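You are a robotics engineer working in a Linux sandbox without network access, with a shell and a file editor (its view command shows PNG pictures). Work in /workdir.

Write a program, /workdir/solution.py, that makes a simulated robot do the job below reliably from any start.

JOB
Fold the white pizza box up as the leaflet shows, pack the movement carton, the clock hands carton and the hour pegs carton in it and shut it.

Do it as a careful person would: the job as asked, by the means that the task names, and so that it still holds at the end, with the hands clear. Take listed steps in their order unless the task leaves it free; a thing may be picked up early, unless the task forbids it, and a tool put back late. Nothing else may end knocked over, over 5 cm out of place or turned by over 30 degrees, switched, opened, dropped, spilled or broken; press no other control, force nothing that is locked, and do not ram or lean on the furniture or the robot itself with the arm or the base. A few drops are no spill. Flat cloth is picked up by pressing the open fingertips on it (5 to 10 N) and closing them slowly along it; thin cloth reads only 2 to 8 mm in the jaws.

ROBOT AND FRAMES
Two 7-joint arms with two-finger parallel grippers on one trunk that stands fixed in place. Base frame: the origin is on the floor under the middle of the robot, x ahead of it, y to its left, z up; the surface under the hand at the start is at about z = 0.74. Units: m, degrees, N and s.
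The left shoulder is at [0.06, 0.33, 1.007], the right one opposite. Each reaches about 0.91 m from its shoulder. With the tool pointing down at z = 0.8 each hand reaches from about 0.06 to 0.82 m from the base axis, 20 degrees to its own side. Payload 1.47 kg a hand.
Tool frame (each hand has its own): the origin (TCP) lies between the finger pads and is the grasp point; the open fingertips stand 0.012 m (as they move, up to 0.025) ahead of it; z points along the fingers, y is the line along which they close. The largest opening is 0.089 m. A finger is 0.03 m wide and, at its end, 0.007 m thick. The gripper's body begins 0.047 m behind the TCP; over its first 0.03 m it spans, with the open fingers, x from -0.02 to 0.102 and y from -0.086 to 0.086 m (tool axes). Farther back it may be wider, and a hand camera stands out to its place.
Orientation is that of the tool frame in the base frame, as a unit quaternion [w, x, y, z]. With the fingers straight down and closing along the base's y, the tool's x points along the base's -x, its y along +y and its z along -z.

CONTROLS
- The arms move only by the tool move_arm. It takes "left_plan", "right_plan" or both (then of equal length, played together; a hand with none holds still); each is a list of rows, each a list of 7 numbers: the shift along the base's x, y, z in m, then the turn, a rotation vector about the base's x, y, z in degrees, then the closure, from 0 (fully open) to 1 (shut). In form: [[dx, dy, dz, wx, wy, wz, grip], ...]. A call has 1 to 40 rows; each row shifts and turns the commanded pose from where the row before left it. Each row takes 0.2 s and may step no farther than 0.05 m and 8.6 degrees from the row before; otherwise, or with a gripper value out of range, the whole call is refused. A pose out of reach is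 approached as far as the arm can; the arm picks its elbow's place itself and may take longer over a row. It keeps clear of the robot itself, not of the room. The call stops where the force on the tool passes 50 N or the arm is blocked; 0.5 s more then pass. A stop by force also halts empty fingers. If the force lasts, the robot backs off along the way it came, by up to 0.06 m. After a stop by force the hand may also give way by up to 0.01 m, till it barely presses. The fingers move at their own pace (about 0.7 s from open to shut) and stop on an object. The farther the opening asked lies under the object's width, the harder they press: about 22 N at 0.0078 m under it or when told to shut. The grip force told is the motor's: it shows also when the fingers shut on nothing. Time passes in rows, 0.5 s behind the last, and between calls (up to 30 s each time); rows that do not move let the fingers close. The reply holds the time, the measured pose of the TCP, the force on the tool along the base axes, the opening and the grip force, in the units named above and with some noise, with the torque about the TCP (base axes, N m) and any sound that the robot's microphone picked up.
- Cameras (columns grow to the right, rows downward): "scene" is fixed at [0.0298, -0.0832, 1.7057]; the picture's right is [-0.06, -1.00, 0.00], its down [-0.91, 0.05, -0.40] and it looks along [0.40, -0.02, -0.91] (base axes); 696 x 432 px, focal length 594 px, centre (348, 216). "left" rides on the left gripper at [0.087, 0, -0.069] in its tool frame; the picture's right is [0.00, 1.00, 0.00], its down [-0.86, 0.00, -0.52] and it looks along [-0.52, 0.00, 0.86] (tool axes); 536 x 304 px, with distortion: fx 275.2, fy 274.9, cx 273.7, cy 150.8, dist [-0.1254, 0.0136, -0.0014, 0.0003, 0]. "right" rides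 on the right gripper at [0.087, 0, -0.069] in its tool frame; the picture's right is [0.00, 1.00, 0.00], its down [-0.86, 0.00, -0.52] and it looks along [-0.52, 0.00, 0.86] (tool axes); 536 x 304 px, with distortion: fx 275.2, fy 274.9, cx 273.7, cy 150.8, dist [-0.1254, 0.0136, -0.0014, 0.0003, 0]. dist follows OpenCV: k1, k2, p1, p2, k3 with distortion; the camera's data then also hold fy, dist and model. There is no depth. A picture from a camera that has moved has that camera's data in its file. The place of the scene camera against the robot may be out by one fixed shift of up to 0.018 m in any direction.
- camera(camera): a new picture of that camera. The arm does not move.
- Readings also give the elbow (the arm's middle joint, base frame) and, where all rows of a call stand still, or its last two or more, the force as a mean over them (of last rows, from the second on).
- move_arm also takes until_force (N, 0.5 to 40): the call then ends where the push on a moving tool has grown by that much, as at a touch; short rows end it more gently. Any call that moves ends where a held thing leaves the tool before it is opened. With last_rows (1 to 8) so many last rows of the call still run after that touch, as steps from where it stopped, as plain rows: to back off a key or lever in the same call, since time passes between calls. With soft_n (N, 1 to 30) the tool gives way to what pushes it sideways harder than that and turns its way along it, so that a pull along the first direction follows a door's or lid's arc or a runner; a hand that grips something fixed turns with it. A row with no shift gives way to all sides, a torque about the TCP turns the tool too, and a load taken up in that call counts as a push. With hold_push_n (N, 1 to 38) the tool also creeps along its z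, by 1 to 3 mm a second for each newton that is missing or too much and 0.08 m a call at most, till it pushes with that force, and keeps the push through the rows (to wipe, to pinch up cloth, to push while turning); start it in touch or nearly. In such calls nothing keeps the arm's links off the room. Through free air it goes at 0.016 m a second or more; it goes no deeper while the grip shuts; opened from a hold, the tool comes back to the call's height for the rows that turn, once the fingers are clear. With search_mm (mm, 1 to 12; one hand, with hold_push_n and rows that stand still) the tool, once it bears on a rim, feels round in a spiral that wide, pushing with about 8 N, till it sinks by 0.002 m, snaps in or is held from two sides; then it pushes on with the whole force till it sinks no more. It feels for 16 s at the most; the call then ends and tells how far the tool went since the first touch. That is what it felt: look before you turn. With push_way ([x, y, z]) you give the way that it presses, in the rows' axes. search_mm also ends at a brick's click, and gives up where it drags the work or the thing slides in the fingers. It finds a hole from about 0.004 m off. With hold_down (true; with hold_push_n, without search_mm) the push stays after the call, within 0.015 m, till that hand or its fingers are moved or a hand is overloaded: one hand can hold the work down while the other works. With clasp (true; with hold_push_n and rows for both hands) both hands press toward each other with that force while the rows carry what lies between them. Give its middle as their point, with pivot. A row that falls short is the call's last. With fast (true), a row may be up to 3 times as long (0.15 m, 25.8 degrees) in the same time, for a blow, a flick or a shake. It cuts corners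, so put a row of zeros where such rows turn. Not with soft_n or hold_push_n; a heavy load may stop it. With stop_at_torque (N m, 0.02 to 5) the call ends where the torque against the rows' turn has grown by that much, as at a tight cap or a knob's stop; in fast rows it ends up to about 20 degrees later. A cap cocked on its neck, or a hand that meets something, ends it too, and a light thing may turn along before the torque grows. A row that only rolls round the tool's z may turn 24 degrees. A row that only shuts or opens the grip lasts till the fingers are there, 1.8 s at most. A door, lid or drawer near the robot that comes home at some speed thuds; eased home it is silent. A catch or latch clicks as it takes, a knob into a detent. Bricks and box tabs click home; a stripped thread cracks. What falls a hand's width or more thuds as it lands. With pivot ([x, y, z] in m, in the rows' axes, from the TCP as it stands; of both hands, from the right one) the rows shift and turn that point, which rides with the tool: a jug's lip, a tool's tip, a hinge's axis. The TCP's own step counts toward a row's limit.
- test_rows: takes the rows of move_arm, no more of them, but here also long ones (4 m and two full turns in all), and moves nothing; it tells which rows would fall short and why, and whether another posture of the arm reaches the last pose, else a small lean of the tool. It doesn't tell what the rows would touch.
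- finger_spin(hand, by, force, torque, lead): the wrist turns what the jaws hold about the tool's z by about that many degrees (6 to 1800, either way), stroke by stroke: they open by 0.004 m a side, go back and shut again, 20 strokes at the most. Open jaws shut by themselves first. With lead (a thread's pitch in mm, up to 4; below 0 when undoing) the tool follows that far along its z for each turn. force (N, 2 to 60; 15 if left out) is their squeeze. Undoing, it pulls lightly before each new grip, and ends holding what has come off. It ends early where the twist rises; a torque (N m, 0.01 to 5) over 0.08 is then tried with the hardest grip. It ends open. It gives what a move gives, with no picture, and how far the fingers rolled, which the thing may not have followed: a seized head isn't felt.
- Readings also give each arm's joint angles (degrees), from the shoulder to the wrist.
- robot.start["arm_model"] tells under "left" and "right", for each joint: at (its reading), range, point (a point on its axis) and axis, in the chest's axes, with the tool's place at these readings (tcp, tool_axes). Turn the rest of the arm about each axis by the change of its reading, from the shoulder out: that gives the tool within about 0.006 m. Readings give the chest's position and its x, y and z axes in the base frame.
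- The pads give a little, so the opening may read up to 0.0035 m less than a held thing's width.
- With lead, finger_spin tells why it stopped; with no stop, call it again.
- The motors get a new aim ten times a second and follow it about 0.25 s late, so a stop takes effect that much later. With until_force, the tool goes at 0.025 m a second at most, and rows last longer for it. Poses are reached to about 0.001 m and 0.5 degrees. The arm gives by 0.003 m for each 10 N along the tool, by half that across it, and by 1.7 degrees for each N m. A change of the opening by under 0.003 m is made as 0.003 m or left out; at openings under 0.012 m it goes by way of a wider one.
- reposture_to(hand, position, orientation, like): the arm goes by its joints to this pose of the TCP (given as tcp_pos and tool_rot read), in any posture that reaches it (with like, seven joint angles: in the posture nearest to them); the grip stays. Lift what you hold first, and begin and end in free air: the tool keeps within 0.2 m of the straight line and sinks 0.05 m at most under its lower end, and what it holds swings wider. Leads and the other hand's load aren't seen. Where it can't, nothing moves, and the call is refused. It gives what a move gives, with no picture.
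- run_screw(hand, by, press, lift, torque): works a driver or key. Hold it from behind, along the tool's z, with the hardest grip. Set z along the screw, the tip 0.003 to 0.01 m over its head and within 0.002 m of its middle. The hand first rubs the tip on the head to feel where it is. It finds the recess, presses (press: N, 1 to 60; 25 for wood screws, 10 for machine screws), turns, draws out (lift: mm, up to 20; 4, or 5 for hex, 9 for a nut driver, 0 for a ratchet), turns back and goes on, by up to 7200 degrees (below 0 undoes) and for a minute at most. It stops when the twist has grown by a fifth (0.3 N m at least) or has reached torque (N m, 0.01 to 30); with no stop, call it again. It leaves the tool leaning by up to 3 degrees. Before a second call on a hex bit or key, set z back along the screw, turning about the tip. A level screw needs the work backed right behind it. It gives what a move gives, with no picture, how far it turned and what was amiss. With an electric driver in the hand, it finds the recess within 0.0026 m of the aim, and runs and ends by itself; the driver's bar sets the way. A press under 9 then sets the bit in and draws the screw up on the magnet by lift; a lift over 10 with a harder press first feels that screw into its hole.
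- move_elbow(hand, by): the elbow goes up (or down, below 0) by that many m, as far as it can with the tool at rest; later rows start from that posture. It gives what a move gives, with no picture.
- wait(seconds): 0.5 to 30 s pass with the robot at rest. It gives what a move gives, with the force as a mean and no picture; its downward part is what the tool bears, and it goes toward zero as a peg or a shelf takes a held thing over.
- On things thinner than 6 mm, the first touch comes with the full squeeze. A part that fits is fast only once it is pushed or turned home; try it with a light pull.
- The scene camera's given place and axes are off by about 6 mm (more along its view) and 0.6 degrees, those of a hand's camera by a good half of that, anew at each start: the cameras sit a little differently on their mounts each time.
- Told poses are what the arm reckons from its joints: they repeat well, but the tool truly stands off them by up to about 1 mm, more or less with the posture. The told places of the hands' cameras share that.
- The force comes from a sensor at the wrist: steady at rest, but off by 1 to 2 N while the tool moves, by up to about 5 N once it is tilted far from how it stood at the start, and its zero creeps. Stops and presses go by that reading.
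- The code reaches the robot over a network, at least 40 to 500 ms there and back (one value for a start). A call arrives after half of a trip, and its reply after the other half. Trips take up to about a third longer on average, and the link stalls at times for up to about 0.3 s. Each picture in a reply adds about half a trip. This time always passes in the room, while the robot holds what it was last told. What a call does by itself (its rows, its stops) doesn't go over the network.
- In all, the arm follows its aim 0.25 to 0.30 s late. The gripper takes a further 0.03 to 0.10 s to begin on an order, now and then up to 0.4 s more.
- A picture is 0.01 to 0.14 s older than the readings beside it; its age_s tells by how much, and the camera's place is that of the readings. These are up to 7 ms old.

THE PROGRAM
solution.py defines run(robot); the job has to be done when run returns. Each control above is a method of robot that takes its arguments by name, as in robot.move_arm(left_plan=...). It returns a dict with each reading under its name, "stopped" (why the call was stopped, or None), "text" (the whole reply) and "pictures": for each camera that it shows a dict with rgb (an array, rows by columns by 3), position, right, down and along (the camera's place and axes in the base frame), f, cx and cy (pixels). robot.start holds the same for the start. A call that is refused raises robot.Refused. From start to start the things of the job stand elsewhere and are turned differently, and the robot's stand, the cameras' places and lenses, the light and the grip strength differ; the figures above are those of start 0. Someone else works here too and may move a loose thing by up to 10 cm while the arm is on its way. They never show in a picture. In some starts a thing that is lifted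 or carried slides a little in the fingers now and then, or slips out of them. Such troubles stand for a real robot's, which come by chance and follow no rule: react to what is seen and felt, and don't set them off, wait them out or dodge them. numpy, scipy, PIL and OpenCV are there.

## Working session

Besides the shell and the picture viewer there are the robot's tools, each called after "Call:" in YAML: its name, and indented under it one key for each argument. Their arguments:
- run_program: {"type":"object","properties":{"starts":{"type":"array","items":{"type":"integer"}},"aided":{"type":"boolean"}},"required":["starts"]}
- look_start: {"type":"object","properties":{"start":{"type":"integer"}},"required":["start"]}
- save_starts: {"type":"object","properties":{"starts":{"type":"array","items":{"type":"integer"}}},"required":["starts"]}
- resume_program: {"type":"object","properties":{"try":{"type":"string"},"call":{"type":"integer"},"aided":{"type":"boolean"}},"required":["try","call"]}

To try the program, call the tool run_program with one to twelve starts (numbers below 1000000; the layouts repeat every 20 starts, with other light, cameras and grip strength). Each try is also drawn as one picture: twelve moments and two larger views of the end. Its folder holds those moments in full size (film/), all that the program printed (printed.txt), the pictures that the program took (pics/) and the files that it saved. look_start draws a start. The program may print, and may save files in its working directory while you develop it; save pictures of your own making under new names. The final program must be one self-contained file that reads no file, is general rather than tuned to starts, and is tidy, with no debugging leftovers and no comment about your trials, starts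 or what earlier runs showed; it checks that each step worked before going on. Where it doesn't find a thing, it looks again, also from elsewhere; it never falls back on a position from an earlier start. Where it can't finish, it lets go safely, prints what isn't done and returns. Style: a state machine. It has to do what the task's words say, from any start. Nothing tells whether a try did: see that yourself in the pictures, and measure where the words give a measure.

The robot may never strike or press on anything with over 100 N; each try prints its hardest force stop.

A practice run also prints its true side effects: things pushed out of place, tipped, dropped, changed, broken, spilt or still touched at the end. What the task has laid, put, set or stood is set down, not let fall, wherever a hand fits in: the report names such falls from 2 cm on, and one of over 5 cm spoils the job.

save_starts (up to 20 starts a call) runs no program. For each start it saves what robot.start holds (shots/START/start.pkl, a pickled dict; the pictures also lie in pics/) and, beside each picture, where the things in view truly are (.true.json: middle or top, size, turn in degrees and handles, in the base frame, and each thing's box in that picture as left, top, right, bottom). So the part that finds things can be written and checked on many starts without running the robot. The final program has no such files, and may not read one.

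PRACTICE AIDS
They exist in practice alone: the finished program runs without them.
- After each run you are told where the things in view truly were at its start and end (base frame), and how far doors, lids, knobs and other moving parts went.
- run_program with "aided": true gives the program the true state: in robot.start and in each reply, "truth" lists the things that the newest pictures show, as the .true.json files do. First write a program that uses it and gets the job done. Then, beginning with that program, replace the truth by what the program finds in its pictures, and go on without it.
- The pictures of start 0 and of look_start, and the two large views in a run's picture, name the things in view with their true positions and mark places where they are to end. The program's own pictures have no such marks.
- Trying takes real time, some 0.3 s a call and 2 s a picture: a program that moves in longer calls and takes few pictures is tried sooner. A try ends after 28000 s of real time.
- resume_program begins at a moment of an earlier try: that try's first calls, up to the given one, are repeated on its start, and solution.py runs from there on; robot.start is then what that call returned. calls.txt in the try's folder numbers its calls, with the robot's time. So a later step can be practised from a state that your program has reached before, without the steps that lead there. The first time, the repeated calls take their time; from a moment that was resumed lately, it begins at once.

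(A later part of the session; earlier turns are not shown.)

View /workdir/v/a.png

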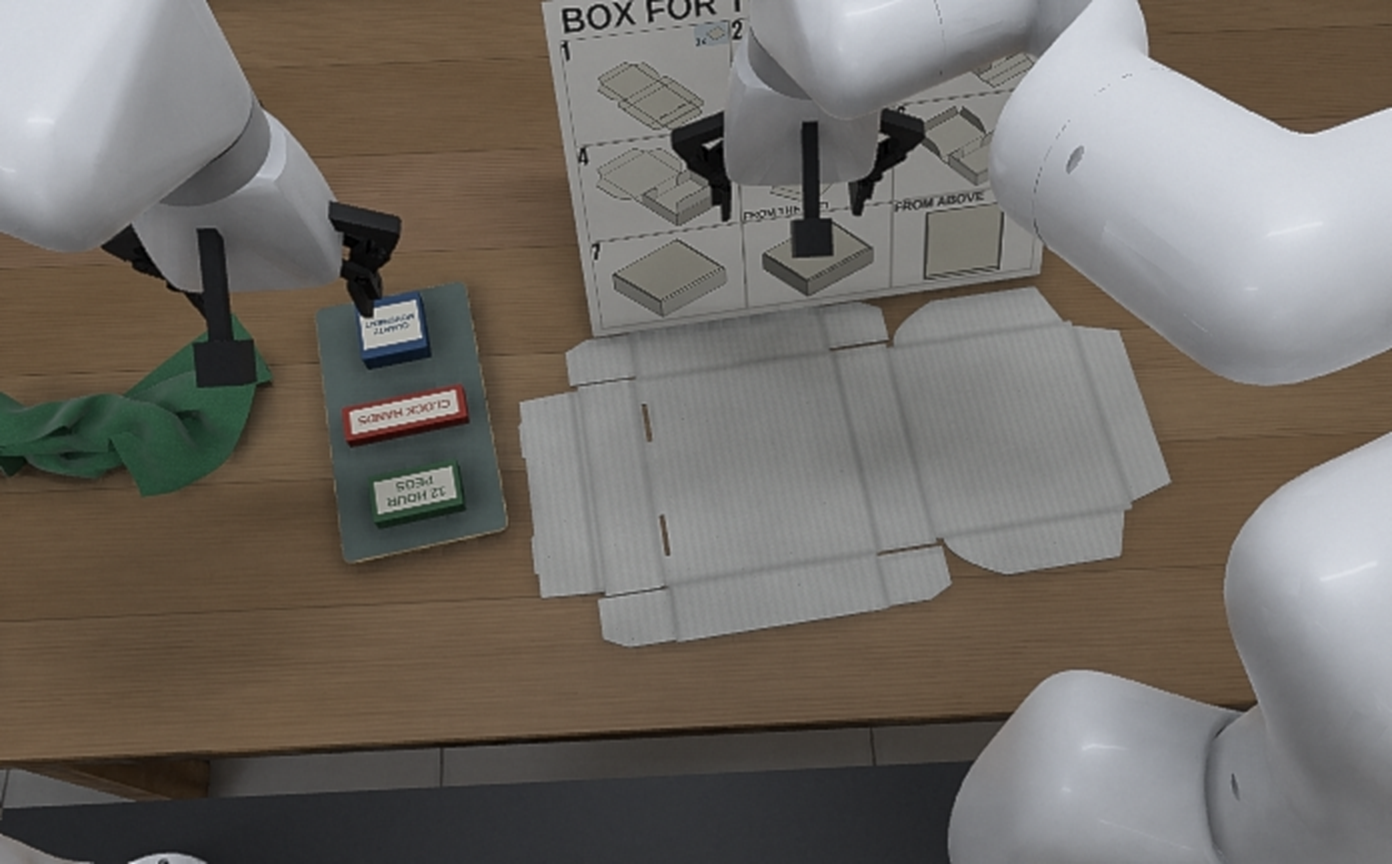

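View /workdir/v/b.png

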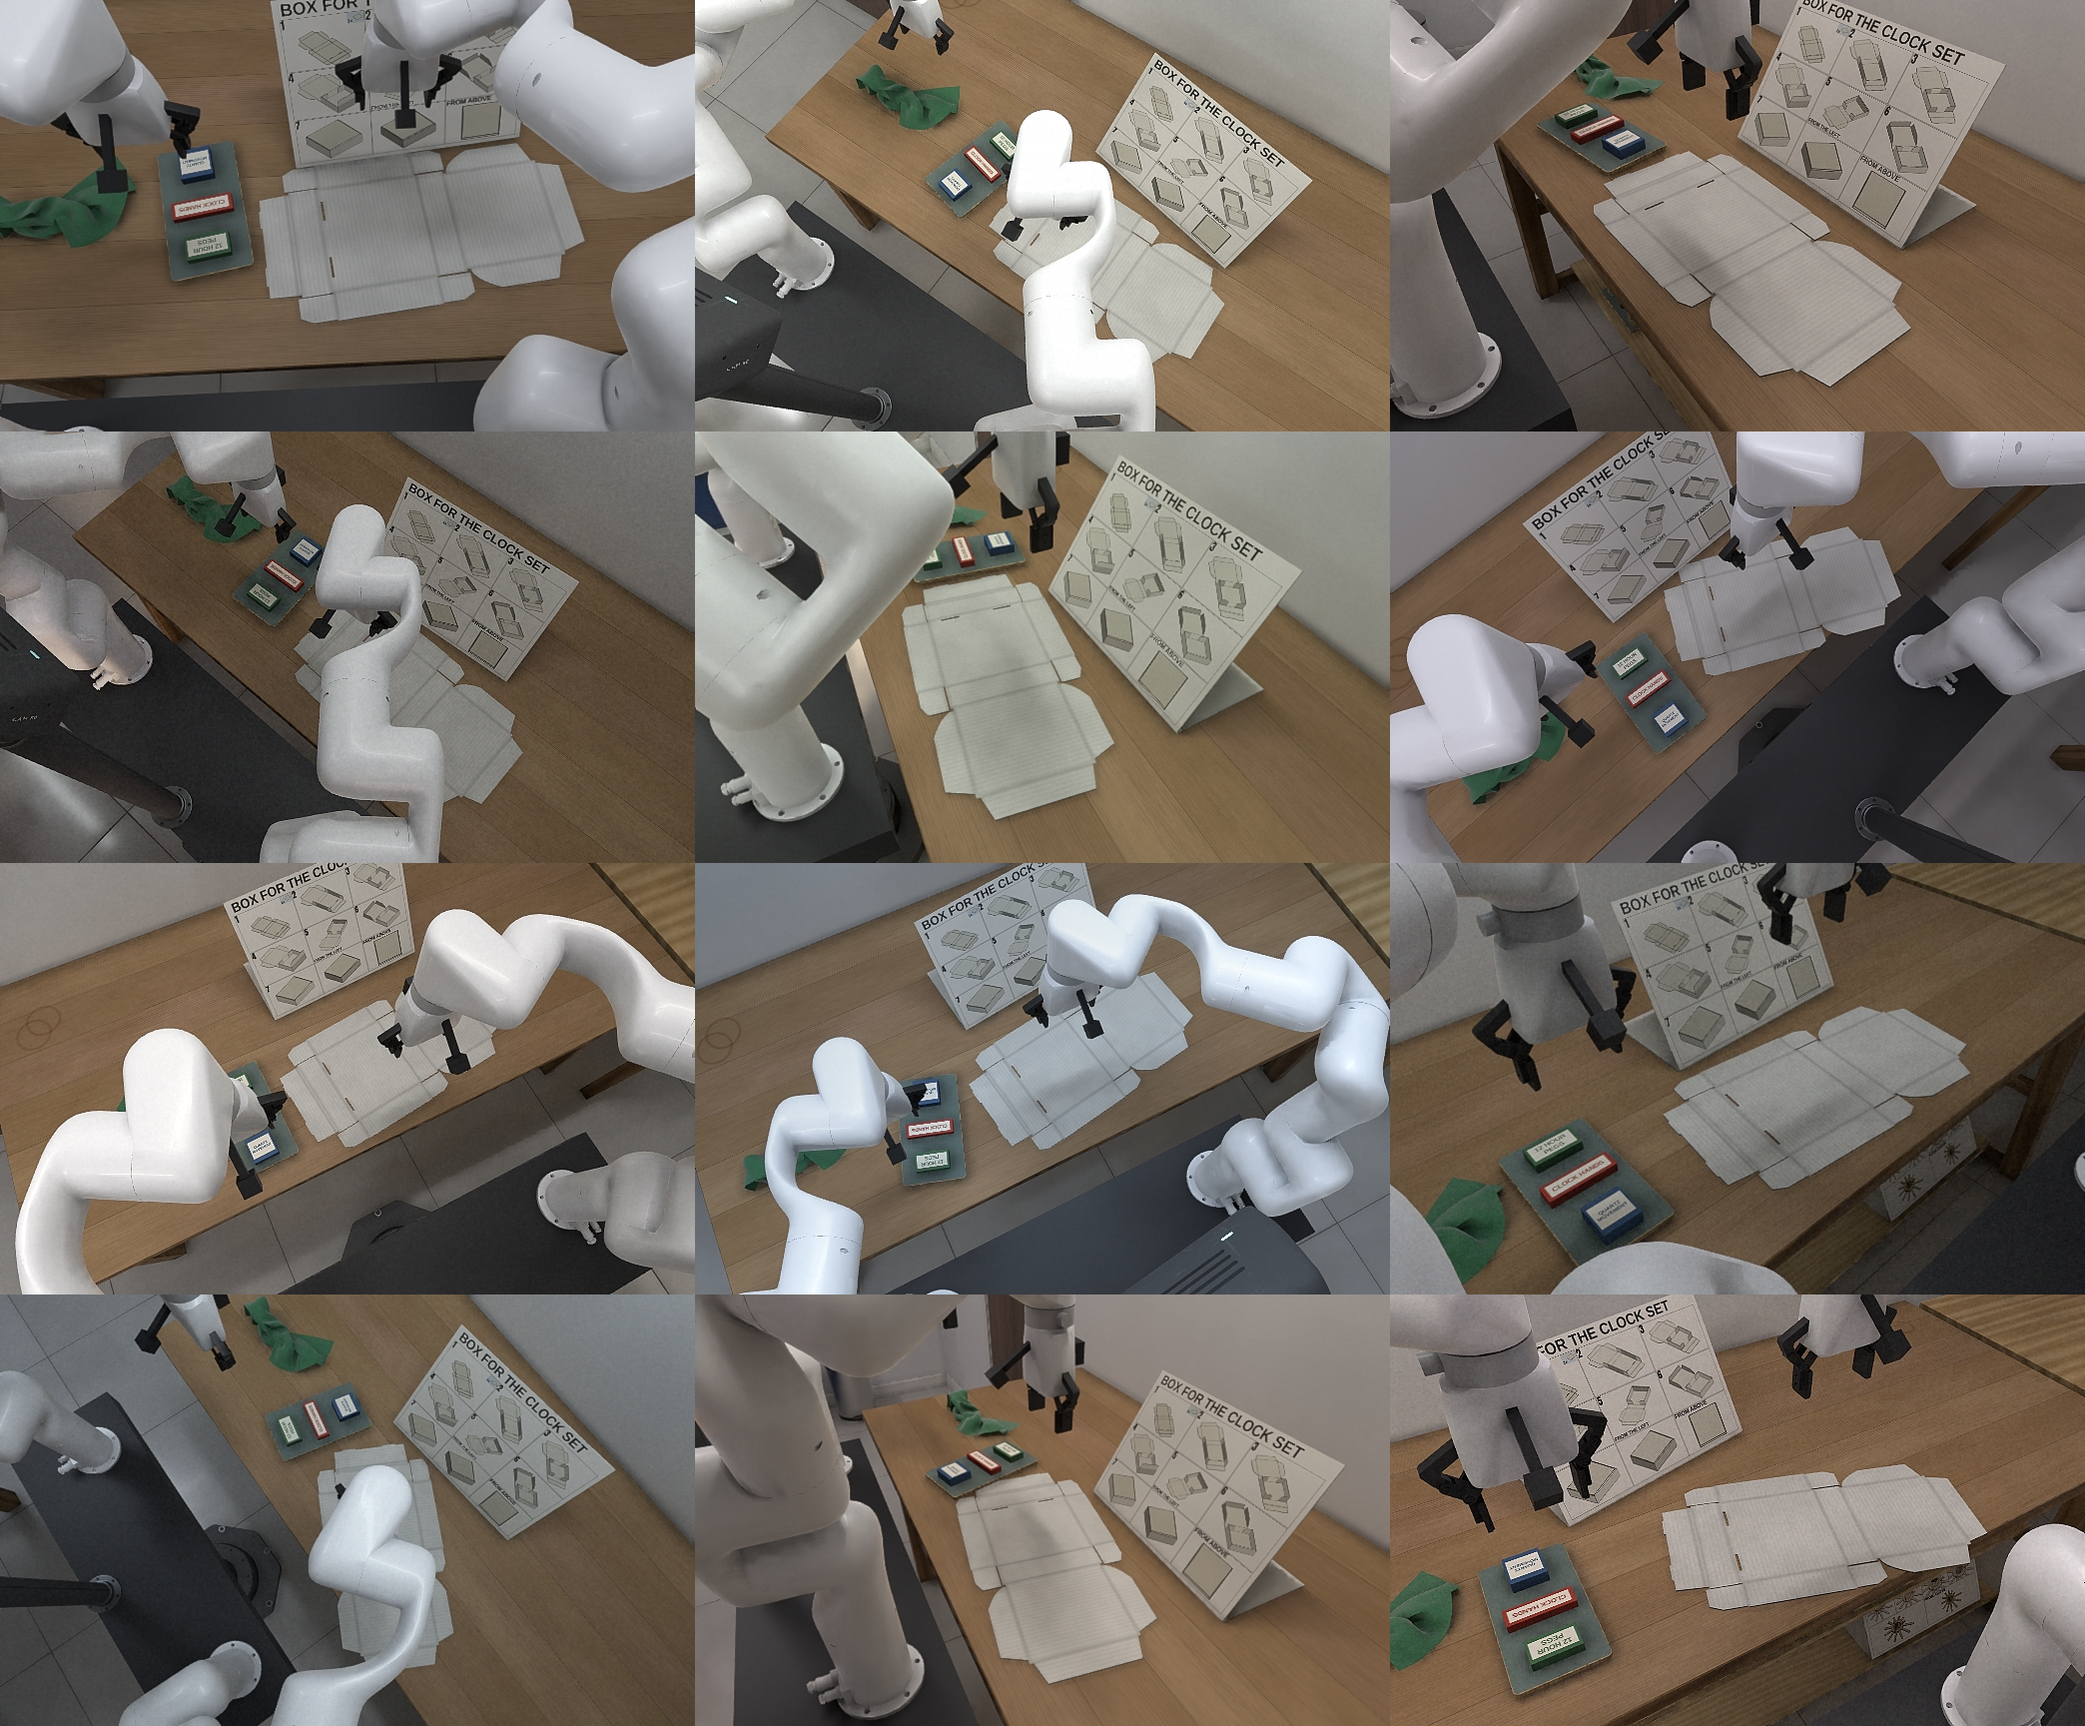

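View /workdir/v/c.png

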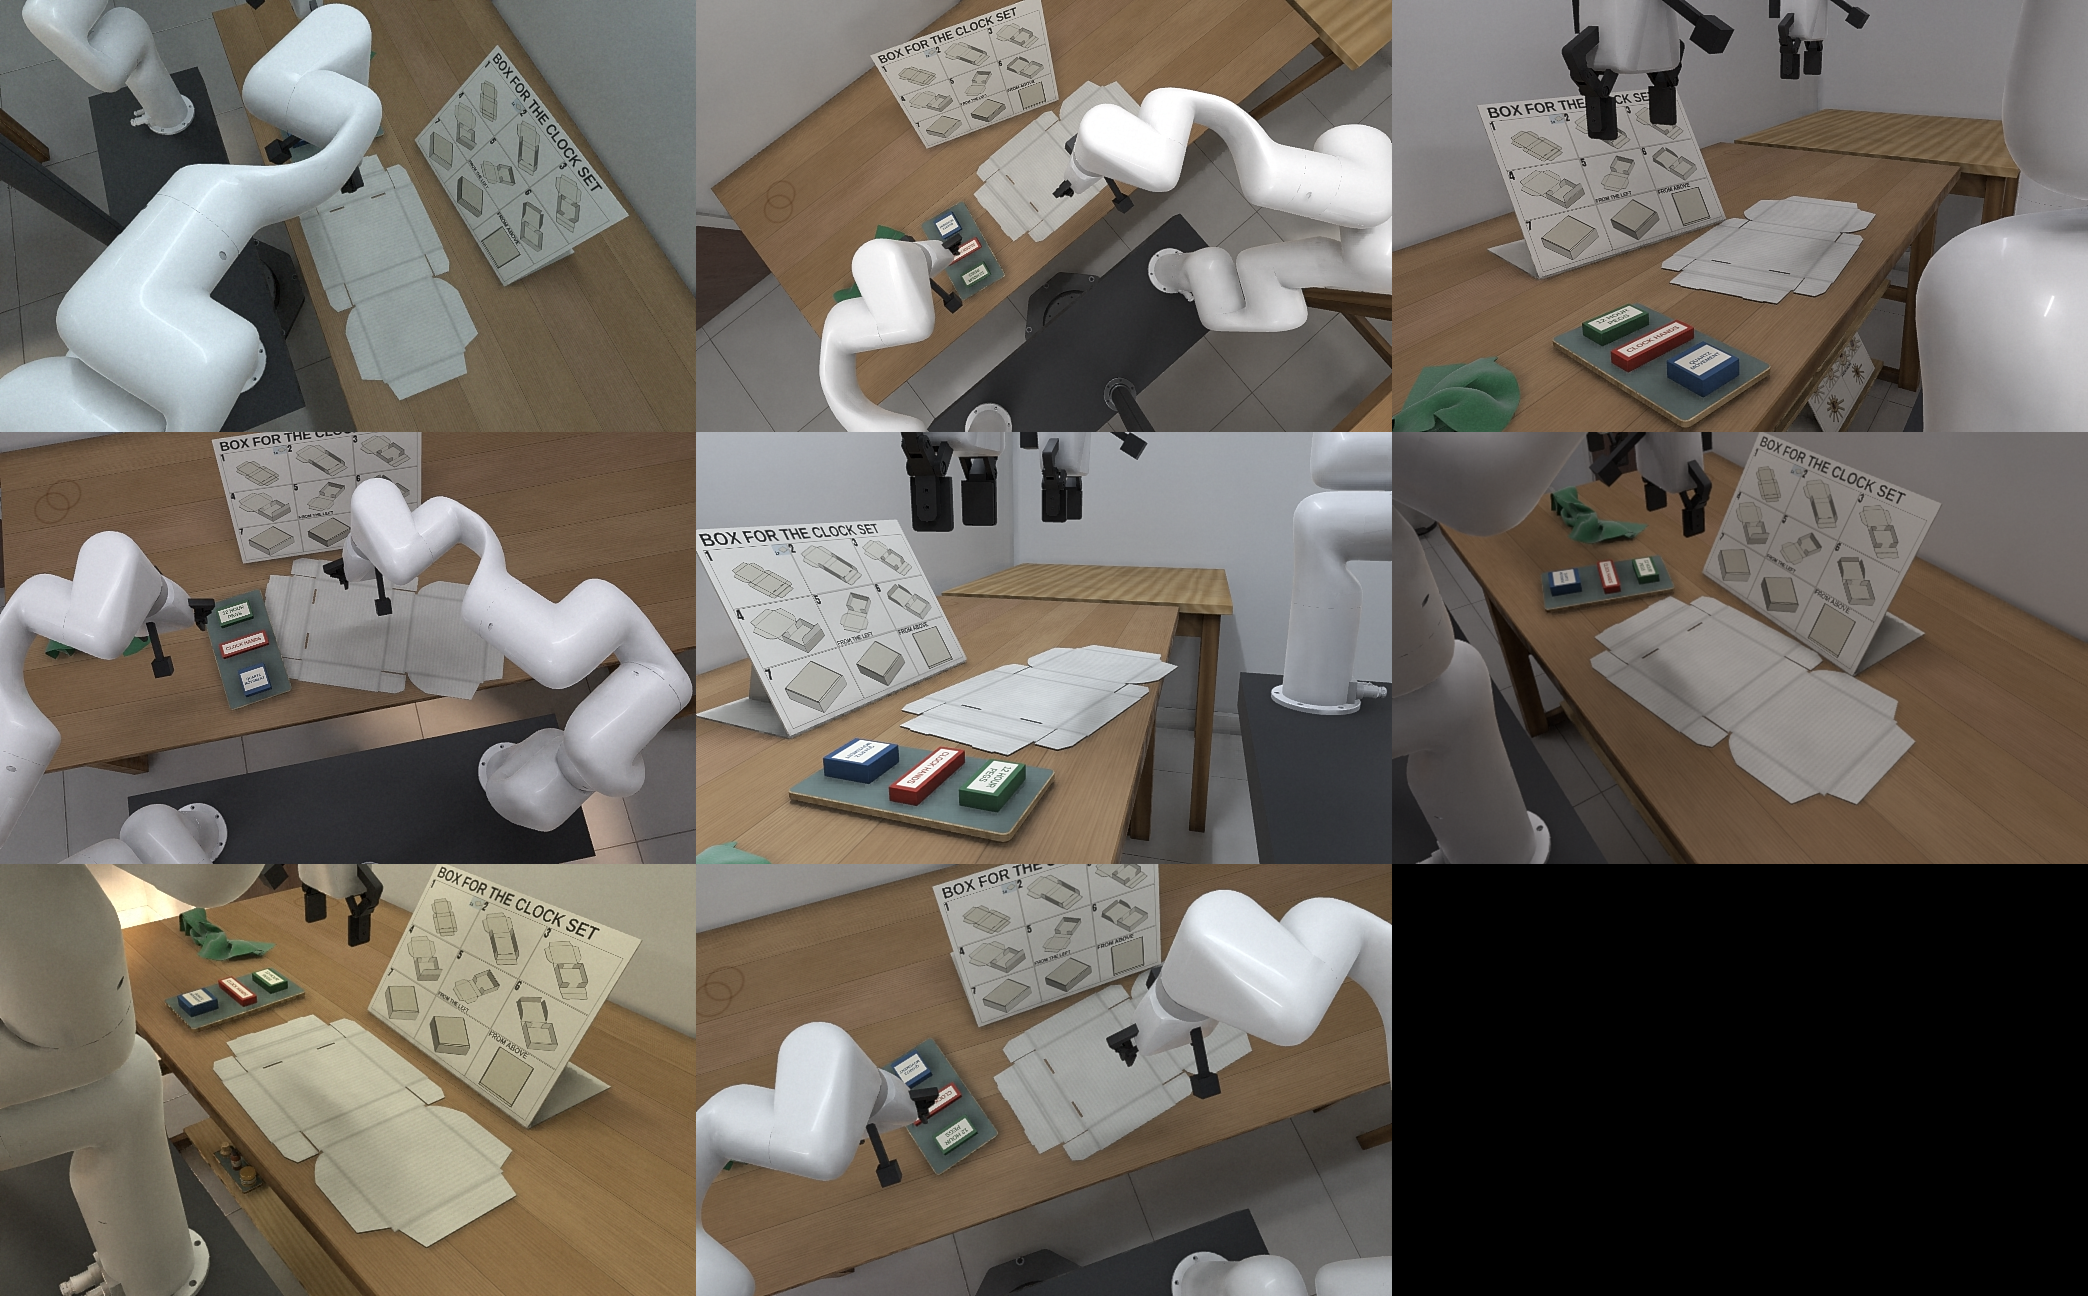

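```bash
cd /workdir; python3 -c "
import json,pickle,numpy as np
for i in range(20):
    T={}
    for c in ['scene','left','right']:
        for t in json.load(open(f'shots/{i}/pics/000_{c}.true.json'))['things']: T[t['name']]=t
    s=pickle.load(open(f'shots/{i}/start.pkl','rb'))
    print(i, 'cam',s['pictures']['scene']['position'], s['pictures']['scene']['f'], 'L',s['left_tcp_pos'],'R',s['right_tcp_pos'], s['chest position'])
    for n in ['white pizza box','box folding leaflet','order goods board','movement carton','clock hands carton','hour pegs carton']:
        if n in T: print('    ',n,T[n]['centre'],T[n]['size'],T[n]['yaw'],T[n]['foot_top_z'])
    print('    ',[n for n in T if 'pizza' not in n and 'carton' not in n])
"
```

```text
0 cam [ 0.0298 -0.0832  1.7057] 593.5 L [0.4302, 0.1715, 1.0472] R [0.5385, -0.1621, 0.9778] [0.0001, 0.0, 1.0071]
     white pizza box [0.423, -0.136, 0.741] [0.193, 0.183, 0.003] -174.0 [0.74, 0.743]
     box folding leaflet [0.672, -0.198, 0.873] [0.42, 0.193, 0.265] -84.0 [0.74, 1.005]
     order goods board [0.48, 0.164, 0.746] [0.14, 0.25, 0.012] 100.0 [0.74, 0.752]
     movement carton [0.559, 0.179, 0.763] [0.058, 0.058, 0.022] 100.0 [0.752, 0.774]
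     clock hands carton [0.475, 0.163, 0.76] [0.105, 0.032, 0.016] 100.0 [0.752, 0.768]
     hour pegs carton [0.401, 0.15, 0.761] [0.075, 0.042, 0.018] 100.0 [0.752, 0.77]
     ['box folding leaflet', 'order goods board']
1 cam [ 0.0328 -0.3314  2.0809] 593.5 L [0.5733, 0.3289, 1.0229] R [0.3746, -0.1142, 1.0742] [-0.0001, -0.0002, 1.0071]
     white pizza box [0.459, -0.158, 0.741] [0.193, 0.183, 0.003] 178.0 [0.74, 0.743]
     order goods board [0.486, 0.144, 0.746] [0.14, 0.25, 0.012] -103.0 [0.74, 0.752]
     movement carton [0.408, 0.162, 0.763] [0.058, 0.058, 0.022] -103.0 [0.752, 0.774]
     clock hands carton [0.491, 0.143, 0.76] [0.105, 0.032, 0.016] -103.0 [0.752, 0.768]
     hour pegs carton [0.564, 0.125, 0.761] [0.075, 0.042, 0.018] -103.0 [0.752, 0.77]
     ['green cloth', 'order goods board']
2 cam [ 0.0889 -0.9071  1.3548] 593.5 L [0.4562, 0.0783, 1.0191] R [0.4591, -0.3376, 1.008] [0.0, -0.0001, 1.007]
     white pizza box [0.492, -0.262, 0.741] [0.193, 0.183, 0.003] -178.0 [0.74, 0.743]
     order goods board [0.46, 0.08, 0.746] [0.14, 0.25, 0.012] 9.0 [0.74, 0.752]
     movement carton [0.473, 0.001, 0.763] [0.058, 0.058, 0.022] 9.0 [0.752, 0.774]
     clock hands carton [0.459, 0.085, 0.76] [0.105, 0.032, 0.016] 9.0 [0.752, 0.768]
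     hour pegs carton [0.447, 0.159, 0.761] [0.075, 0.042, 0.018] 9.0 [0.752, 0.77]
     ['order goods board']
3 cam [ 0.0102 -0.3916  2.0461] 593.5 L [0.4272, 0.1774, 1.0418] R [0.3782, -0.1006, 1.0761] [-0.0, -0.0002, 1.007]
     white pizza box [0.421, -0.148, 0.741] [0.193, 0.183, 0.003] 178.0 [0.74, 0.743]
     box folding leaflet [0.683, -0.167, 0.873] [0.42, 0.193, 0.265] -87.0 [0.74, 1.005]
     order goods board [0.466, 0.194, 0.746] [0.14, 0.25, 0.012] 92.0 [0.74, 0.752]
     movement carton [0.546, 0.197, 0.763] [0.058, 0.058, 0.022] 92.0 [0.752, 0.774]
     clock hands carton [0.461, 0.194, 0.76] [0.105, 0.032, 0.016] 92.0 [0.752, 0.768]
     hour pegs carton [0.386, 0.191, 0.761] [0.075, 0.042, 0.018] 92.0 [0.752, 0.77]
     ['order goods board', 'box folding leaflet']
4 cam [ 0.2145 -0.8361  1.3987] 494.7 L [0.3753, 0.111, 1.0671] R [0.4565, -0.2803, 1.0384] [0.0, -0.0001, 1.007]
     white pizza box [0.416, -0.17, 0.741] [0.193, 0.183, 0.003] 173.0 [0.74, 0.743]
     box folding leaflet [0.696, -0.288, 0.873] [0.42, 0.193, 0.265] -87.0 [0.74, 1.005]
     order goods board [0.474, 0.111, 0.746] [0.14, 0.25, 0.012] 83.0 [0.74, 0.752]
     movement carton [0.553, 0.101, 0.763] [0.058, 0.058, 0.022] 83.0 [0.752, 0.774]
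     clock hands carton [0.469, 0.112, 0.76] [0.105, 0.032, 0.016] 83.0 [0.752, 0.768]
     hour pegs carton [0.394, 0.121, 0.761] [0.075, 0.042, 0.018] 83.0 [0.752, 0.77]
     ['box folding leaflet', 'order goods board']
5 cam [0.1997 0.1146 1.7076] 426.2 L [0.4516, 0.2553, 1.0584] R [0.438, -0.1498, 1.0237] [0.0001, 0.0001, 1.0069]
     white pizza box [0.43, -0.136, 0.741] [0.193, 0.183, 0.003] 153.0 [0.74, 0.743]
     order goods board [0.432, 0.175, 0.746] [0.14, 0.25, 0.012] -95.0 [0.74, 0.752]
     movement carton [0.353, 0.182, 0.763] [0.058, 0.058, 0.022] -95.0 [0.752, 0.774]
     clock hands carton [0.437, 0.175, 0.76] [0.105, 0.032, 0.016] -95.0 [0.752, 0.768]
     hour pegs carton [0.512, 0.168, 0.761] [0.075, 0.042, 0.018] -95.0 [0.752, 0.77]
     ['order goods board']
6 cam [0.2201 0.1324 1.7061] 421.1 L [0.4092, 0.2161, 1.0824] R [0.4461, -0.1231, 1.0283] [0.0001, -0.0001, 1.0072]
     white pizza box [0.524, -0.078, 0.741] [0.193, 0.183, 0.003] -174.0 [0.74, 0.743]
     order goods board [0.533, 0.225, 0.746] [0.14, 0.25, 0.012] -88.0 [0.74, 0.752]
     movement carton [0.454, 0.223, 0.763] [0.058, 0.058, 0.022] -88.0 [0.752, 0.774]
     clock hands carton [0.538, 0.225, 0.76] [0.105, 0.032, 0.016] -88.0 [0.752, 0.768]
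     hour pegs carton [0.613, 0.227, 0.761] [0.075, 0.042, 0.018] -88.0 [0.752, 0.77]
     ['order goods board']
7 cam [0.005  0.1282 2.0567] 593.5 L [0.3967, 0.2375, 1.0424] R [0.4407, -0.1415, 1.0668] [-0.0, 0.0, 1.007]
     white pizza box [0.448, -0.137, 0.741] [0.193, 0.183, 0.003] -171.0 [0.74, 0.743]
     order goods board [0.448, 0.19, 0.746] [0.14, 0.25, 0.012] 72.0 [0.74, 0.752]
     movement carton [0.524, 0.165, 0.763] [0.058, 0.058, 0.022] 72.0 [0.752, 0.774]
     clock hands carton [0.444, 0.192, 0.76] [0.105, 0.032, 0.016] 72.0 [0.752, 0.768]
     hour pegs carton [0.372, 0.215, 0.761] [0.075, 0.042, 0.018] 72.0 [0.752, 0.77]
     ['order goods board']
8 cam [-0.0153  0.4525  1.4057] 593.5 L [0.4908, 0.2494, 1.0112] R [0.4809, -0.0945, 1.0635] [-0.0001, 0.0002, 1.0069]
     white pizza box [0.497, -0.107, 0.741] [0.193, 0.183, 0.003] 175.0 [0.74, 0.743]
     order goods board [0.551, 0.253, 0.746] [0.14, 0.25, 0.012] -89.0 [0.74, 0.752]
     movement carton [0.471, 0.252, 0.763] [0.058, 0.058, 0.022] -89.0 [0.752, 0.774]
     clock hands carton [0.556, 0.253, 0.76] [0.105, 0.032, 0.016] -89.0 [0.752, 0.768]
     hour pegs carton [0.631, 0.254, 0.761] [0.075, 0.042, 0.018] -89.0 [0.752, 0.77]
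     ['order goods board', 'green cloth']
9 cam [ 0.3622 -0.3521  1.7536] 405.5 L [0.4317, 0.1669, 1.0759] R [0.4581, -0.2782, 1.0294] [0.0, 0.0001, 1.0069]
     white pizza box [0.546, -0.247, 0.741] [0.193, 0.183, 0.003] 152.0 [0.74, 0.743]
     order goods board [0.572, 0.062, 0.746] [0.14, 0.25, 0.012] 78.0 [0.74, 0.752]
     movement carton [0.65, 0.045, 0.763] [0.058, 0.058, 0.022] 78.0 [0.752, 0.774]
     clock hands carton [0.567, 0.063, 0.76] [0.105, 0.032, 0.016] 78.0 [0.752, 0.768]
     hour pegs carton [0.494, 0.078, 0.761] [0.075, 0.042, 0.018] 78.0 [0.752, 0.77]
     ['order goods board']
10 cam [ 0.1045 -0.7968  1.364 ] 461.1 L [0.3872, 0.254, 1.0825] R [0.4391, -0.1463, 1.0071] [-0.0, -0.0001, 1.0071]
     white pizza box [0.416, -0.118, 0.741] [0.193, 0.183, 0.003] 169.0 [0.74, 0.743]
     box folding leaflet [0.686, -0.278, 0.873] [0.42, 0.193, 0.265] -92.0 [0.74, 1.005]
     movement carton [0.329, 0.129, 0.763] [0.058, 0.058, 0.022] -77.0 [0.752, 0.774]
     clock hands carton [0.412, 0.148, 0.76] [0.105, 0.032, 0.016] -77.0 [0.752, 0.768]
     hour pegs carton [0.485, 0.166, 0.761] [0.075, 0.042, 0.018] -77.0 [0.752, 0.77]
     ['box folding leaflet']
11 cam [-0.1099  0.1625  1.4845] 593.5 L [0.3742, 0.1161, 1.077] R [0.4082, -0.2837, 1.0826] [-0.0001, -0.0001, 1.0069]
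     white pizza box [0.477, -0.269, 0.741] [0.193, 0.183, 0.003] 162.0 [0.74, 0.743]
     order goods board [0.513, 0.14, 0.746] [0.14, 0.25, 0.012] 88.0 [0.74, 0.752]
     movement carton [0.593, 0.138, 0.763] [0.058, 0.058, 0.022] 88.0 [0.752, 0.774]
     clock hands carton [0.508, 0.14, 0.76] [0.105, 0.032, 0.016] 88.0 [0.752, 0.768]
     hour pegs carton [0.433, 0.142, 0.761] [0.075, 0.042, 0.018] 88.0 [0.752, 0.77]
     ['order goods board']
12 cam [ 0.2473 -0.4706  1.6935] 432.5 L [0.4202, 0.1927, 1.0541] R [0.3658, -0.1402, 1.0795] [-0.0002, 0.0001, 1.007]
     white pizza box [0.428, -0.166, 0.741] [0.193, 0.183, 0.003] 179.0 [0.74, 0.743]
     order goods board [0.438, 0.14, 0.746] [0.14, 0.25, 0.012] -90.0 [0.74, 0.752]
     movement carton [0.358, 0.14, 0.763] [0.058, 0.058, 0.022] -90.0 [0.752, 0.774]
     clock hands carton [0.443, 0.14, 0.76] [0.105, 0.032, 0.016] -90.0 [0.752, 0.768]
     hour pegs carton [0.518, 0.14, 0.761] [0.075, 0.042, 0.018] -90.0 [0.752, 0.77]
     ['order goods board', 'green cloth']
13 cam [ 0.3111 -0.0729  1.8173] 371.0 L [0.4503, 0.1087, 1.0262] R [0.3901, -0.2488, 1.0588] [-0.0001, -0.0001, 1.007]
     white pizza box [0.504, -0.232, 0.741] [0.193, 0.183, 0.003] -179.0 [0.74, 0.743]
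     order goods board [0.481, 0.088, 0.746] [0.14, 0.25, 0.012] 81.0 [0.74, 0.752]
     movement carton [0.56, 0.075, 0.763] [0.058, 0.058, 0.022] 81.0 [0.752, 0.774]
     clock hands carton [0.476, 0.089, 0.76] [0.105, 0.032, 0.016] 81.0 [0.752, 0.768]
     hour pegs carton [0.402, 0.101, 0.761] [0.075, 0.042, 0.018] 81.0 [0.752, 0.77]
     ['order goods board', 'green cloth']
14 cam [0.0668 0.6035 1.1375] 593.5 L [0.4457, 0.1253, 1.0402] R [0.4638, -0.3513, 1.0582] [-0.0002, -0.0, 1.0072]
     white pizza box [0.498, -0.304, 0.741] [0.193, 0.183, 0.003] -176.0 [0.74, 0.743]
     order goods board [0.46, 0.088, 0.746] [0.14, 0.25, 0.012] -104.0 [0.74, 0.752]
     movement carton [0.382, 0.107, 0.763] [0.058, 0.058, 0.022] -104.0 [0.752, 0.774]
     clock hands carton [0.465, 0.087, 0.76] [0.105, 0.032, 0.016] -104.0 [0.752, 0.768]
     hour pegs carton [0.538, 0.069, 0.761] [0.075, 0.042, 0.018] -104.0 [0.752, 0.77]
     ['order goods board']
15 cam [0.0489 0.0059 2.0291] 593.5 L [0.3923, 0.245, 1.0834] R [0.4506, -0.1057, 0.9997] [-0.0002, 0.0001, 1.007]
     white pizza box [0.448, -0.061, 0.741] [0.193, 0.183, 0.003] 161.0 [0.74, 0.743]
     box folding leaflet [0.727, -0.063, 0.873] [0.42, 0.193, 0.265] -92.0 [0.74, 1.005]
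     movement carton [0.355, 0.162, 0.763] [0.058, 0.058, 0.022] -82.0 [0.752, 0.774]
     clock hands carton [0.439, 0.173, 0.76] [0.105, 0.032, 0.016] -82.0 [0.752, 0.768]
     hour pegs carton [0.513, 0.184, 0.761] [0.075, 0.042, 0.018] -82.0 [0.752, 0.77]
     ['box folding leaflet']
16 cam [0.2373 0.6273 1.0619] 593.5 L [0.4381, 0.1495, 1.0338] R [0.4261, -0.1803, 1.0279] [-0.0001, -0.0, 1.0071]
     white pizza box [0.485, -0.228, 0.741] [0.193, 0.183, 0.003] 163.0 [0.74, 0.743]
     order goods board [0.513, 0.087, 0.746] [0.14, 0.25, 0.012] 86.0 [0.74, 0.752]
     movement carton [0.592, 0.081, 0.763] [0.058, 0.058, 0.022] 86.0 [0.752, 0.774]
     clock hands carton [0.508, 0.088, 0.76] [0.105, 0.032, 0.016] 86.0 [0.752, 0.768]
     hour pegs carton [0.433, 0.093, 0.761] [0.075, 0.042, 0.018] 86.0 [0.752, 0.77]
     ['order goods board']
17 cam [ 0.0434 -0.8368  1.4044] 593.5 L [0.5068, 0.1959, 0.9872] R [0.43, -0.1718, 1.0248] [0.0, -0.0002, 1.0069]
     white pizza box [0.472, -0.173, 0.741] [0.193, 0.183, 0.003] -169.0 [0.74, 0.743]
     order goods board [0.446, 0.148, 0.746] [0.14, 0.25, 0.012] -109.0 [0.74, 0.752]
     movement carton [0.37, 0.173, 0.763] [0.058, 0.058, 0.022] -109.0 [0.752, 0.774]
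     clock hands carton [0.451, 0.146, 0.76] [0.105, 0.032, 0.016] -109.0 [0.752, 0.768]
     hour pegs carton [0.522, 0.123, 0.761] [0.075, 0.042, 0.018] -109.0 [0.752, 0.77]
     ['order goods board', 'green cloth']
18 cam [-0.003  -0.7894  1.3256] 593.5 L [0.422, 0.1911, 1.0301] R [0.4231, -0.188, 1.0278] [0.0, 0.0001, 1.0072]
     white pizza box [0.429, -0.141, 0.741] [0.193, 0.183, 0.003] 177.0 [0.74, 0.743]
     box folding leaflet [0.708, -0.217, 0.873] [0.42, 0.193, 0.265] -93.0 [0.74, 1.005]
     order goods board [0.438, 0.19, 0.746] [0.14, 0.25, 0.012] -90.0 [0.74, 0.752]
     movement carton [0.358, 0.19, 0.763] [0.058, 0.058, 0.022] -90.0 [0.752, 0.774]
     clock hands carton [0.443, 0.19, 0.76] [0.105, 0.032, 0.016] -90.0 [0.752, 0.768]
     hour pegs carton [0.518, 0.19, 0.761] [0.075, 0.042, 0.018] -90.0 [0.752, 0.77]
     ['order goods board', 'box folding leaflet']
19 cam [ 0.1998 -0.0617  1.7442] 518.5 L [0.4553, 0.0841, 0.9832] R [0.4176, -0.3117, 1.0711] [0.0001, -0.0, 1.007]
     white pizza box [0.515, -0.295, 0.741] [0.193, 0.183, 0.003] -167.0 [0.74, 0.743]
     order goods board [0.543, 0.04, 0.746] [0.14, 0.25, 0.012] 107.0 [0.74, 0.752]
     movement carton [0.62, 0.063, 0.763] [0.058, 0.058, 0.022] 107.0 [0.752, 0.774]
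     clock hands carton [0.538, 0.039, 0.76] [0.105, 0.032, 0.016] 107.0 [0.752, 0.768]
     hour pegs carton [0.466, 0.017, 0.761] [0.075, 0.042, 0.018] 107.0 [0.752, 0.77]
     ['order goods board', 'green cloth']
```

```bash
cd /workdir; mkdir -p dev; cat > dev/base.py <<'EOF'
import numpy as np, cv2, math, time
from scipy.spatial.transform import Rotation as Rot, Slerp

def q2R(q):
    return Rot.from_quat([q[1], q[2], q[3], q[0]]).as_matrix()
def R2q(R):
    q = Rot.from_matrix(R).as_quat()
    return [float(q[3]), float(q[0]), float(q[1]), float(q[2])]
def rot(axis, deg):
    axis = np.asarray(axis, float)
    return Rot.from_rotvec(axis / np.linalg.norm(axis) * math.radians(deg)).as_matrix()
DOWN = np.diag([-1.0, 1.0, -1.0])
EOF
cat dev/base.py > solution.py; cat >> solution.py <<'EOF'
def rows_to(p0,R0,p1,R1,g):
    d=np.array(p1)-p0; w=np.degrees(Rot.from_matrix(R1@R0.T).as_rotvec())
    n=int(max(1,np.ceil(max(np.linalg.norm(d)/0.04,np.linalg.norm(w)/8))))
    return [[*(d/n),*(w/n),g] for _ in range(n)]
def run(robot):
    s=robot.start
    print([m for m in dir(robot) if not m.startswith('_')])
    p=np.array(s['right_tcp_pos']);R=q2R(s['right_tool_rot'])
    Rt=rot([0,0,1],6)@rot([0,1,0],-30)@DOWN
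    n=np.array([math.cos(math.radians(6)),math.sin(math.radians(6)),0]); t=np.array([-n[1],n[0],0])
    c=np.array([0.672,-0.198,0])
    for (b,l,z) in [(0.17,0,1.05),(0.11,0.13,1.02),(0.11,0.0,1.02),(0.11,-0.13,1.02),(0.15,-0.13,0.95),(0.15,0,0.95),(0.15,0.13,0.95),(0.19,0.13,0.88),(0.19,0,0.88),(0.19,-0.13,0.88)]:
        pt=c-b*n+l*t+[0,0,z]
        r=robot.move_arm(right_plan=rows_to(p,R,pt,Rt,0.0)); p,R=pt,Rt
        print(r['text']); print(list(r.keys()), list(r['pictures']))
        r=robot.camera(camera='right')
        print(r['text'])
EOF
```

```text
(no output)
```

Call:
run_program:
  starts: [0]
  aided: true

```text
start 0: the program ran to its end; ended at 15 s after 20 calls; force stops 0; side effects: none; picture: runs/002_start0/film.png
truly, at the start (base frame, m): white pizza box middle [0.423, -0.136, 0.741], turned -174.0 degrees; movement carton middle [0.559, 0.179, 0.763], turned 100.0 degrees; white pizza box inside top [0.423, -0.138, 0.743], turned -174.0 degrees; clock hands carton middle [0.475, 0.163, 0.76], turned 100.0 degrees; hour pegs carton middle [0.401, 0.15, 0.761], turned 100.0 degrees; box folding leaflet middle [0.672, -0.198, 0.873], turned -84.0 degrees; white pizza box left side middle [0.543, -0.123, 0.741], turned to 0.0 degrees (shut 90.0, open 0.0); white pizza box left back ear middle [0.556, -0.238, 0.741], turned to 0.0 degrees (shut 90.0, open 0.0); white pizza box back wall middle [0.436, -0.252, 0.741], turned to -0.0 degrees (shut 90.0, open 0.0); white pizza box left front ear middle [0.53, -0.006, 0.741], turned to -0.0 degrees (shut 90.0, open 0.0); order goods board middle [0.48, 0.164, 0.746], turned 100.0 degrees; white pizza box front wall middle [0.41, -0.021, 0.741], turned to -0.0 degrees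 (shut 90.0, open 0.0); white pizza box left lid wing middle [0.559, -0.353, 0.741], turned to 0.0 degrees (shut 90.0, open 0.0); white pizza box wall top middle [0.407, 0.007, 0.741], turned to -0.0 degrees (shut 90.0, open 0.0); white pizza box lid middle [0.449, -0.362, 0.741], turned to 0.0 degrees (shut 90.0, open 0.0); white pizza box right side middle [0.303, -0.15, 0.741], turned to 0.0 degrees (shut 90.0, open 0.0)
truly, at the end (base frame, m): white pizza box middle [0.423, -0.136, 0.741], turned -174.0 degrees; movement carton middle [0.559, 0.179, 0.763], turned 100.0 degrees; white pizza box inside top [0.423, -0.138, 0.743], turned -174.0 degrees; clock hands carton middle [0.475, 0.163, 0.76], turned 100.0 degrees; hour pegs carton middle [0.401, 0.15, 0.761], turned 100.0 degrees; white pizza box lid middle [0.449, -0.362, 0.741], turned to 0.0 degrees (shut 90.0, open 0.0); white pizza box left lid wing middle [0.559, -0.353, 0.741], turned to 0.0 degrees (shut 90.0, open 0.0); white pizza box back wall middle [0.436, -0.252, 0.741], turned to -0.0 degrees (shut 90.0, open 0.0); white pizza box left back ear middle [0.556, -0.238, 0.741], turned to 0.0 degrees (shut 90.0, open 0.0); white pizza box lid flap middle [0.461, -0.468, 0.741], turned to 0.0 degrees (shut 90.0, open 0.0); white pizza box right lid wing middle [0.339, -0.378, 0.741], turned to 0.0 degrees (shut 90.0, open 0.0); box folding leaflet middle [0.672, -0.198, 0.873], turned -84.0 degrees; white pizza box right back ear middle [0.316, -0.265, 0.741], turned to 0.0 degrees (shut 90.0, open 0.0); white pizza box left side middle [0.543, -0.123, 0.741], turned to 0.0 degrees (shut 90.0, open 0.0); order goods board middle [0.48, 0.164, 0.746], turned 100.0 degrees; white pizza box right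 side middle [0.303, -0.15, 0.741], turned to 0.0 degrees (shut 90.0, open 0.0)
truly, parts that move: white pizza box left side turns from 90 (shut) to 0 (open) degrees: 0 at the start, 0 to 0 on the way, 0 at the end; white pizza box left back ear turns from 90 (shut) to 0 (open) degrees: 0 at the start, 0 to 0 on the way, 0 at the end; white pizza box back wall turns from 90 (shut) to 0 (open) degrees: -0 at the start, -0 to -0 on the way, -0 at the end; white pizza box left front ear turns from 90 (shut) to 0 (open) degrees: -0 at the start, -0 to -0 on the way, -0 at the end; white pizza box front wall turns from 90 (shut) to 0 (open) degrees: -0 at the start, -0 to -0 on the way, -0 at the end; white pizza box left lid wing turns from 90 (shut) to 0 (open) degrees: 0 at the start, 0 to 0 on the way, 0 at the end; white pizza box wall top turns from 90 (shut) to 0 (open) degrees: -0 at the start, -0 to -0 on the way, -0 at the end; white pizza box lid turns from 90 (shut) to 0 (open) degrees: 0 at the start, 0 to 0 on the way, 0 at the end
ight joints allow a turn about the tool's z of", 'chest position', 'chest axes', 'truth', 'pictures'] []
taken
time: 13.6
left_tcp_pos: [0.4303, 0.1713, 1.0473]
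left_tool_rot: [0.001, 0.0, 1.0, 0.0]
left_force: [0.2, -0.5, 0.0]
left_ft_torque: [0.08, 0.02, 0.02]
left_width: 0.0888
left_grasp_force: 0.1
left_joint angles: [39.6, -15.4, -14.3, 119.1, -3.9, 75.7, -153.3]
left_elbow: [0.046, 0.358, 1.3031]
right_tcp_pos: [0.4821, -0.2179, 0.8804]
right_tool_rot: [0.258, -0.051, 0.965, 0.016]
right_force: [-1.5, 0.5, -0.1]
right_ft_torque: [-0.07, -0.19, -0.08]
right_width: 0.0888
right_grasp_force: 0.1
right_joint angles: [47.2, -11.5, -38.8, 153.4, -54.3, 9.1, -127.1]
right_elbow: [0.0721, -0.366, 1.3021]
right joints allow a turn about the tool's z of: [360.0, -60.0]
chest position: [0.0001, -0.0001, 1.0071]
chest axes: [[1.0, -0.0001, 0.0], [0.0001, 1.0, 0.0001], [0.0, -0.0001, 1.0]]
['stopped', 'text', 'time', 'left_tcp_pos', 'left_tool_rot', 'left_force', 'left_ft_torque', 'left_width', 'left_grasp_force', 'left_joint angles', 'left_elbow', 'right_tcp_pos', 'right_tool_rot', 'right_force', 'right_ft_torque', 'right_width', 'right_grasp_force', 'right_joint angles', 'right_elbow', "right joints allow a turn about the tool's z of", 'chest position', 'chest axes', 'truth', 'pictures'] []
taken
time: 15.2
left_tcp_pos: [0.4302, 0.1713, 1.0473]
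left_tool_rot: [0.001, 0.0, 1.0, 0.0]
left_force: [0.0, -0.3, -0.1]
left_ft_torque: [0.05, 0.01, 0.01]
left_width: 0.0888
left_grasp_force: 0.0
left_joint angles: [39.6, -15.4, -14.3, 119.2, -3.9, 75.7, -153.3]
left_elbow: [0.046, 0.358, 1.3031]
right_tcp_pos: [0.4958, -0.3471, 0.8801]
right_tool_rot: [0.258, -0.051, 0.965, 0.016]
right_force: [-0.9, 0.1, 0.0]
right_ft_torque: [-0.03, -0.1, -0.02]
right_width: 0.0888
right_grasp_force: 0.0
right_joint angles: [50.7, -17.4, -63.1, 154.8, -44.8, 6.7, -157.9]
right_elbow: [0.055, -0.41, 1.294]
right joints allow a turn about the tool's z of: [360.0, -40.0]
chest position: [0.0001, 0.0, 1.0071]
chest axes: [[1.0, -0.0001, 0.0], [0.0001, 1.0, 0.0], [0.0, 0.0, 1.0]]
['stopped', 'text', 'time', 'left_tcp_pos', 'left_tool_rot', 'left_force', 'left_ft_torque', 'left_width', 'left_grasp_force', 'left_joint angles', 'left_elbow', 'right_tcp_pos', 'right_tool_rot', 'right_force', 'right_ft_torque', 'right_width', 'right_grasp_force', 'right_joint angles', 'right_elbow', "right joints allow a turn about the tool's z of", 'chest position', 'chest axes', 'truth', 'pictures'] []
taken
```

```bash
cd /workdir; ls runs/*/ runs/002_start0/pics runs/002_start0/film; cat runs/002_start0/calls.txt | head; head -30 runs/002_start0/printed.txt; python3 -c "
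from PIL import Image
import glob
fs=sorted(glob.glob('runs/002_start0/pics/*right.png'))
print(fs)
W=Image.new('RGB',(536*3,304*4))
for i,f in enumerate(fs[:12]):
    W.paste(Image.open(f).rotate(180),((i%3)*536,(i//3)*304))
W.save('v/a.png')
"
```

```text
runs/002_start0/:
calls.txt
film
film.png
pics
printed.txt
solution.py

runs/002_start0/film:
00_0s.png
01_0s.png
02_6s.png
03_6s.png
04_6s.png
05_6s.png
06_12s.png
07_12s.png
08_12s.png
09_12s.png
10_15s.png
11_15s.png

runs/002_start0/pics:
000_left.json
000_left.png
000_right.json
000_right.png
000_scene.json
000_scene.png
002_right.json
002_right.png
004_right.json
004_right.png
006_right.json
006_right.png
009_right.json
009_right.png
011_right.json
011_right.png
013_right.json
013_right.png
015_right.json
015_right.png
018_right.json
018_right.png
020_right.json
020_right.png
022_right.json
022_right.png
1 1.4 s move_arm
2 1.5 s camera
3 3.1 s move_arm
4 3.2 s camera
5 4.7 s move_arm
6 4.8 s camera
7 6.2 s move_arm
8 6.3 s camera
9 7.6 s move_arm
10 7.7 s camera
['Refused', 'start']
time: 1.4
left_tcp_pos: [0.4302, 0.1715, 1.0473]
left_tool_rot: [0.0, 0.0, 1.0, 0.0]
left_force: [-0.2, -0.4, 0.1]
left_ft_torque: [0.07, -0.02, 0.01]
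left_width: 0.0888
left_grasp_force: 0.0
left_joint angles: [39.6, -15.4, -14.4, 119.1, -3.9, 75.8, -153.3]
left_elbow: [0.046, 0.358, 1.3031]
right_tcp_pos: [0.5027, -0.2168, 1.0504]
right_tool_rot: [0.26, -0.047, 0.964, 0.015]
right_force: [-1.4, 0.4, -0.3]
right_ft_torque: [-0.05, -0.19, -0.04]
right_width: 0.0888
right_grasp_force: 0.1
right_joint angles: [-4.0, -26.3, 18.2, 138.9, 6.3, 36.4, -175.2]
right_elbow: [-0.0238, -0.3081, 1.292]
right joints allow a turn about the tool's z of: [360.0, -50.0]
chest position: [-0.0, 0.0, 1.0071]
chest axes: [[1.0, -0.0001, 0.0], [0.0001, 1.0, 0.0], [0.0, 0.0, 1.0]]
['stopped', 'text', 'time', 'left_tcp_pos', 'left_tool_rot', 'left_force', 'left_ft_torque', 'left_width', 'left_grasp_force', 'left_joint angles', 'left_elbow', 'right_tcp_pos', 'right_tool_rot', 'right_force', 'right_ft_torque', 'right_width', 'right_grasp_force', 'right_joint angles', 'right_elbow', "right joints allow a turn about the tool's z of", 'chest position', 'chest axes', 'truth', 'pictures'] []
taken
time: 3.1
left_tcp_pos: [0.4302, 0.1716, 1.0473]
left_tool_rot: [0.001, 0.0, 1.0, 0.0]
left_force: [0.1, -0.4, -0.2]
left_ft_torque: [0.07, 0.0, 0.01]
left_width: 0.0888
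left_grasp_force: 0.0
['runs/002_start0/pics/000_right.png', 'runs/002_start0/pics/002_right.png', 'runs/002_start0/pics/004_right.png', 'runs/002_start0/pics/006_right.png', 'runs/002_start0/pics/009_right.png', 'runs/002_start0/pics/011_right.png', 'runs/002_start0/pics/013_right.png', 'runs/002_start0/pics/015_right.png', 'runs/002_start0/pics/018_right.png', 'runs/002_start0/pics/020_right.png', 'runs/002_start0/pics/022_right.png']
```

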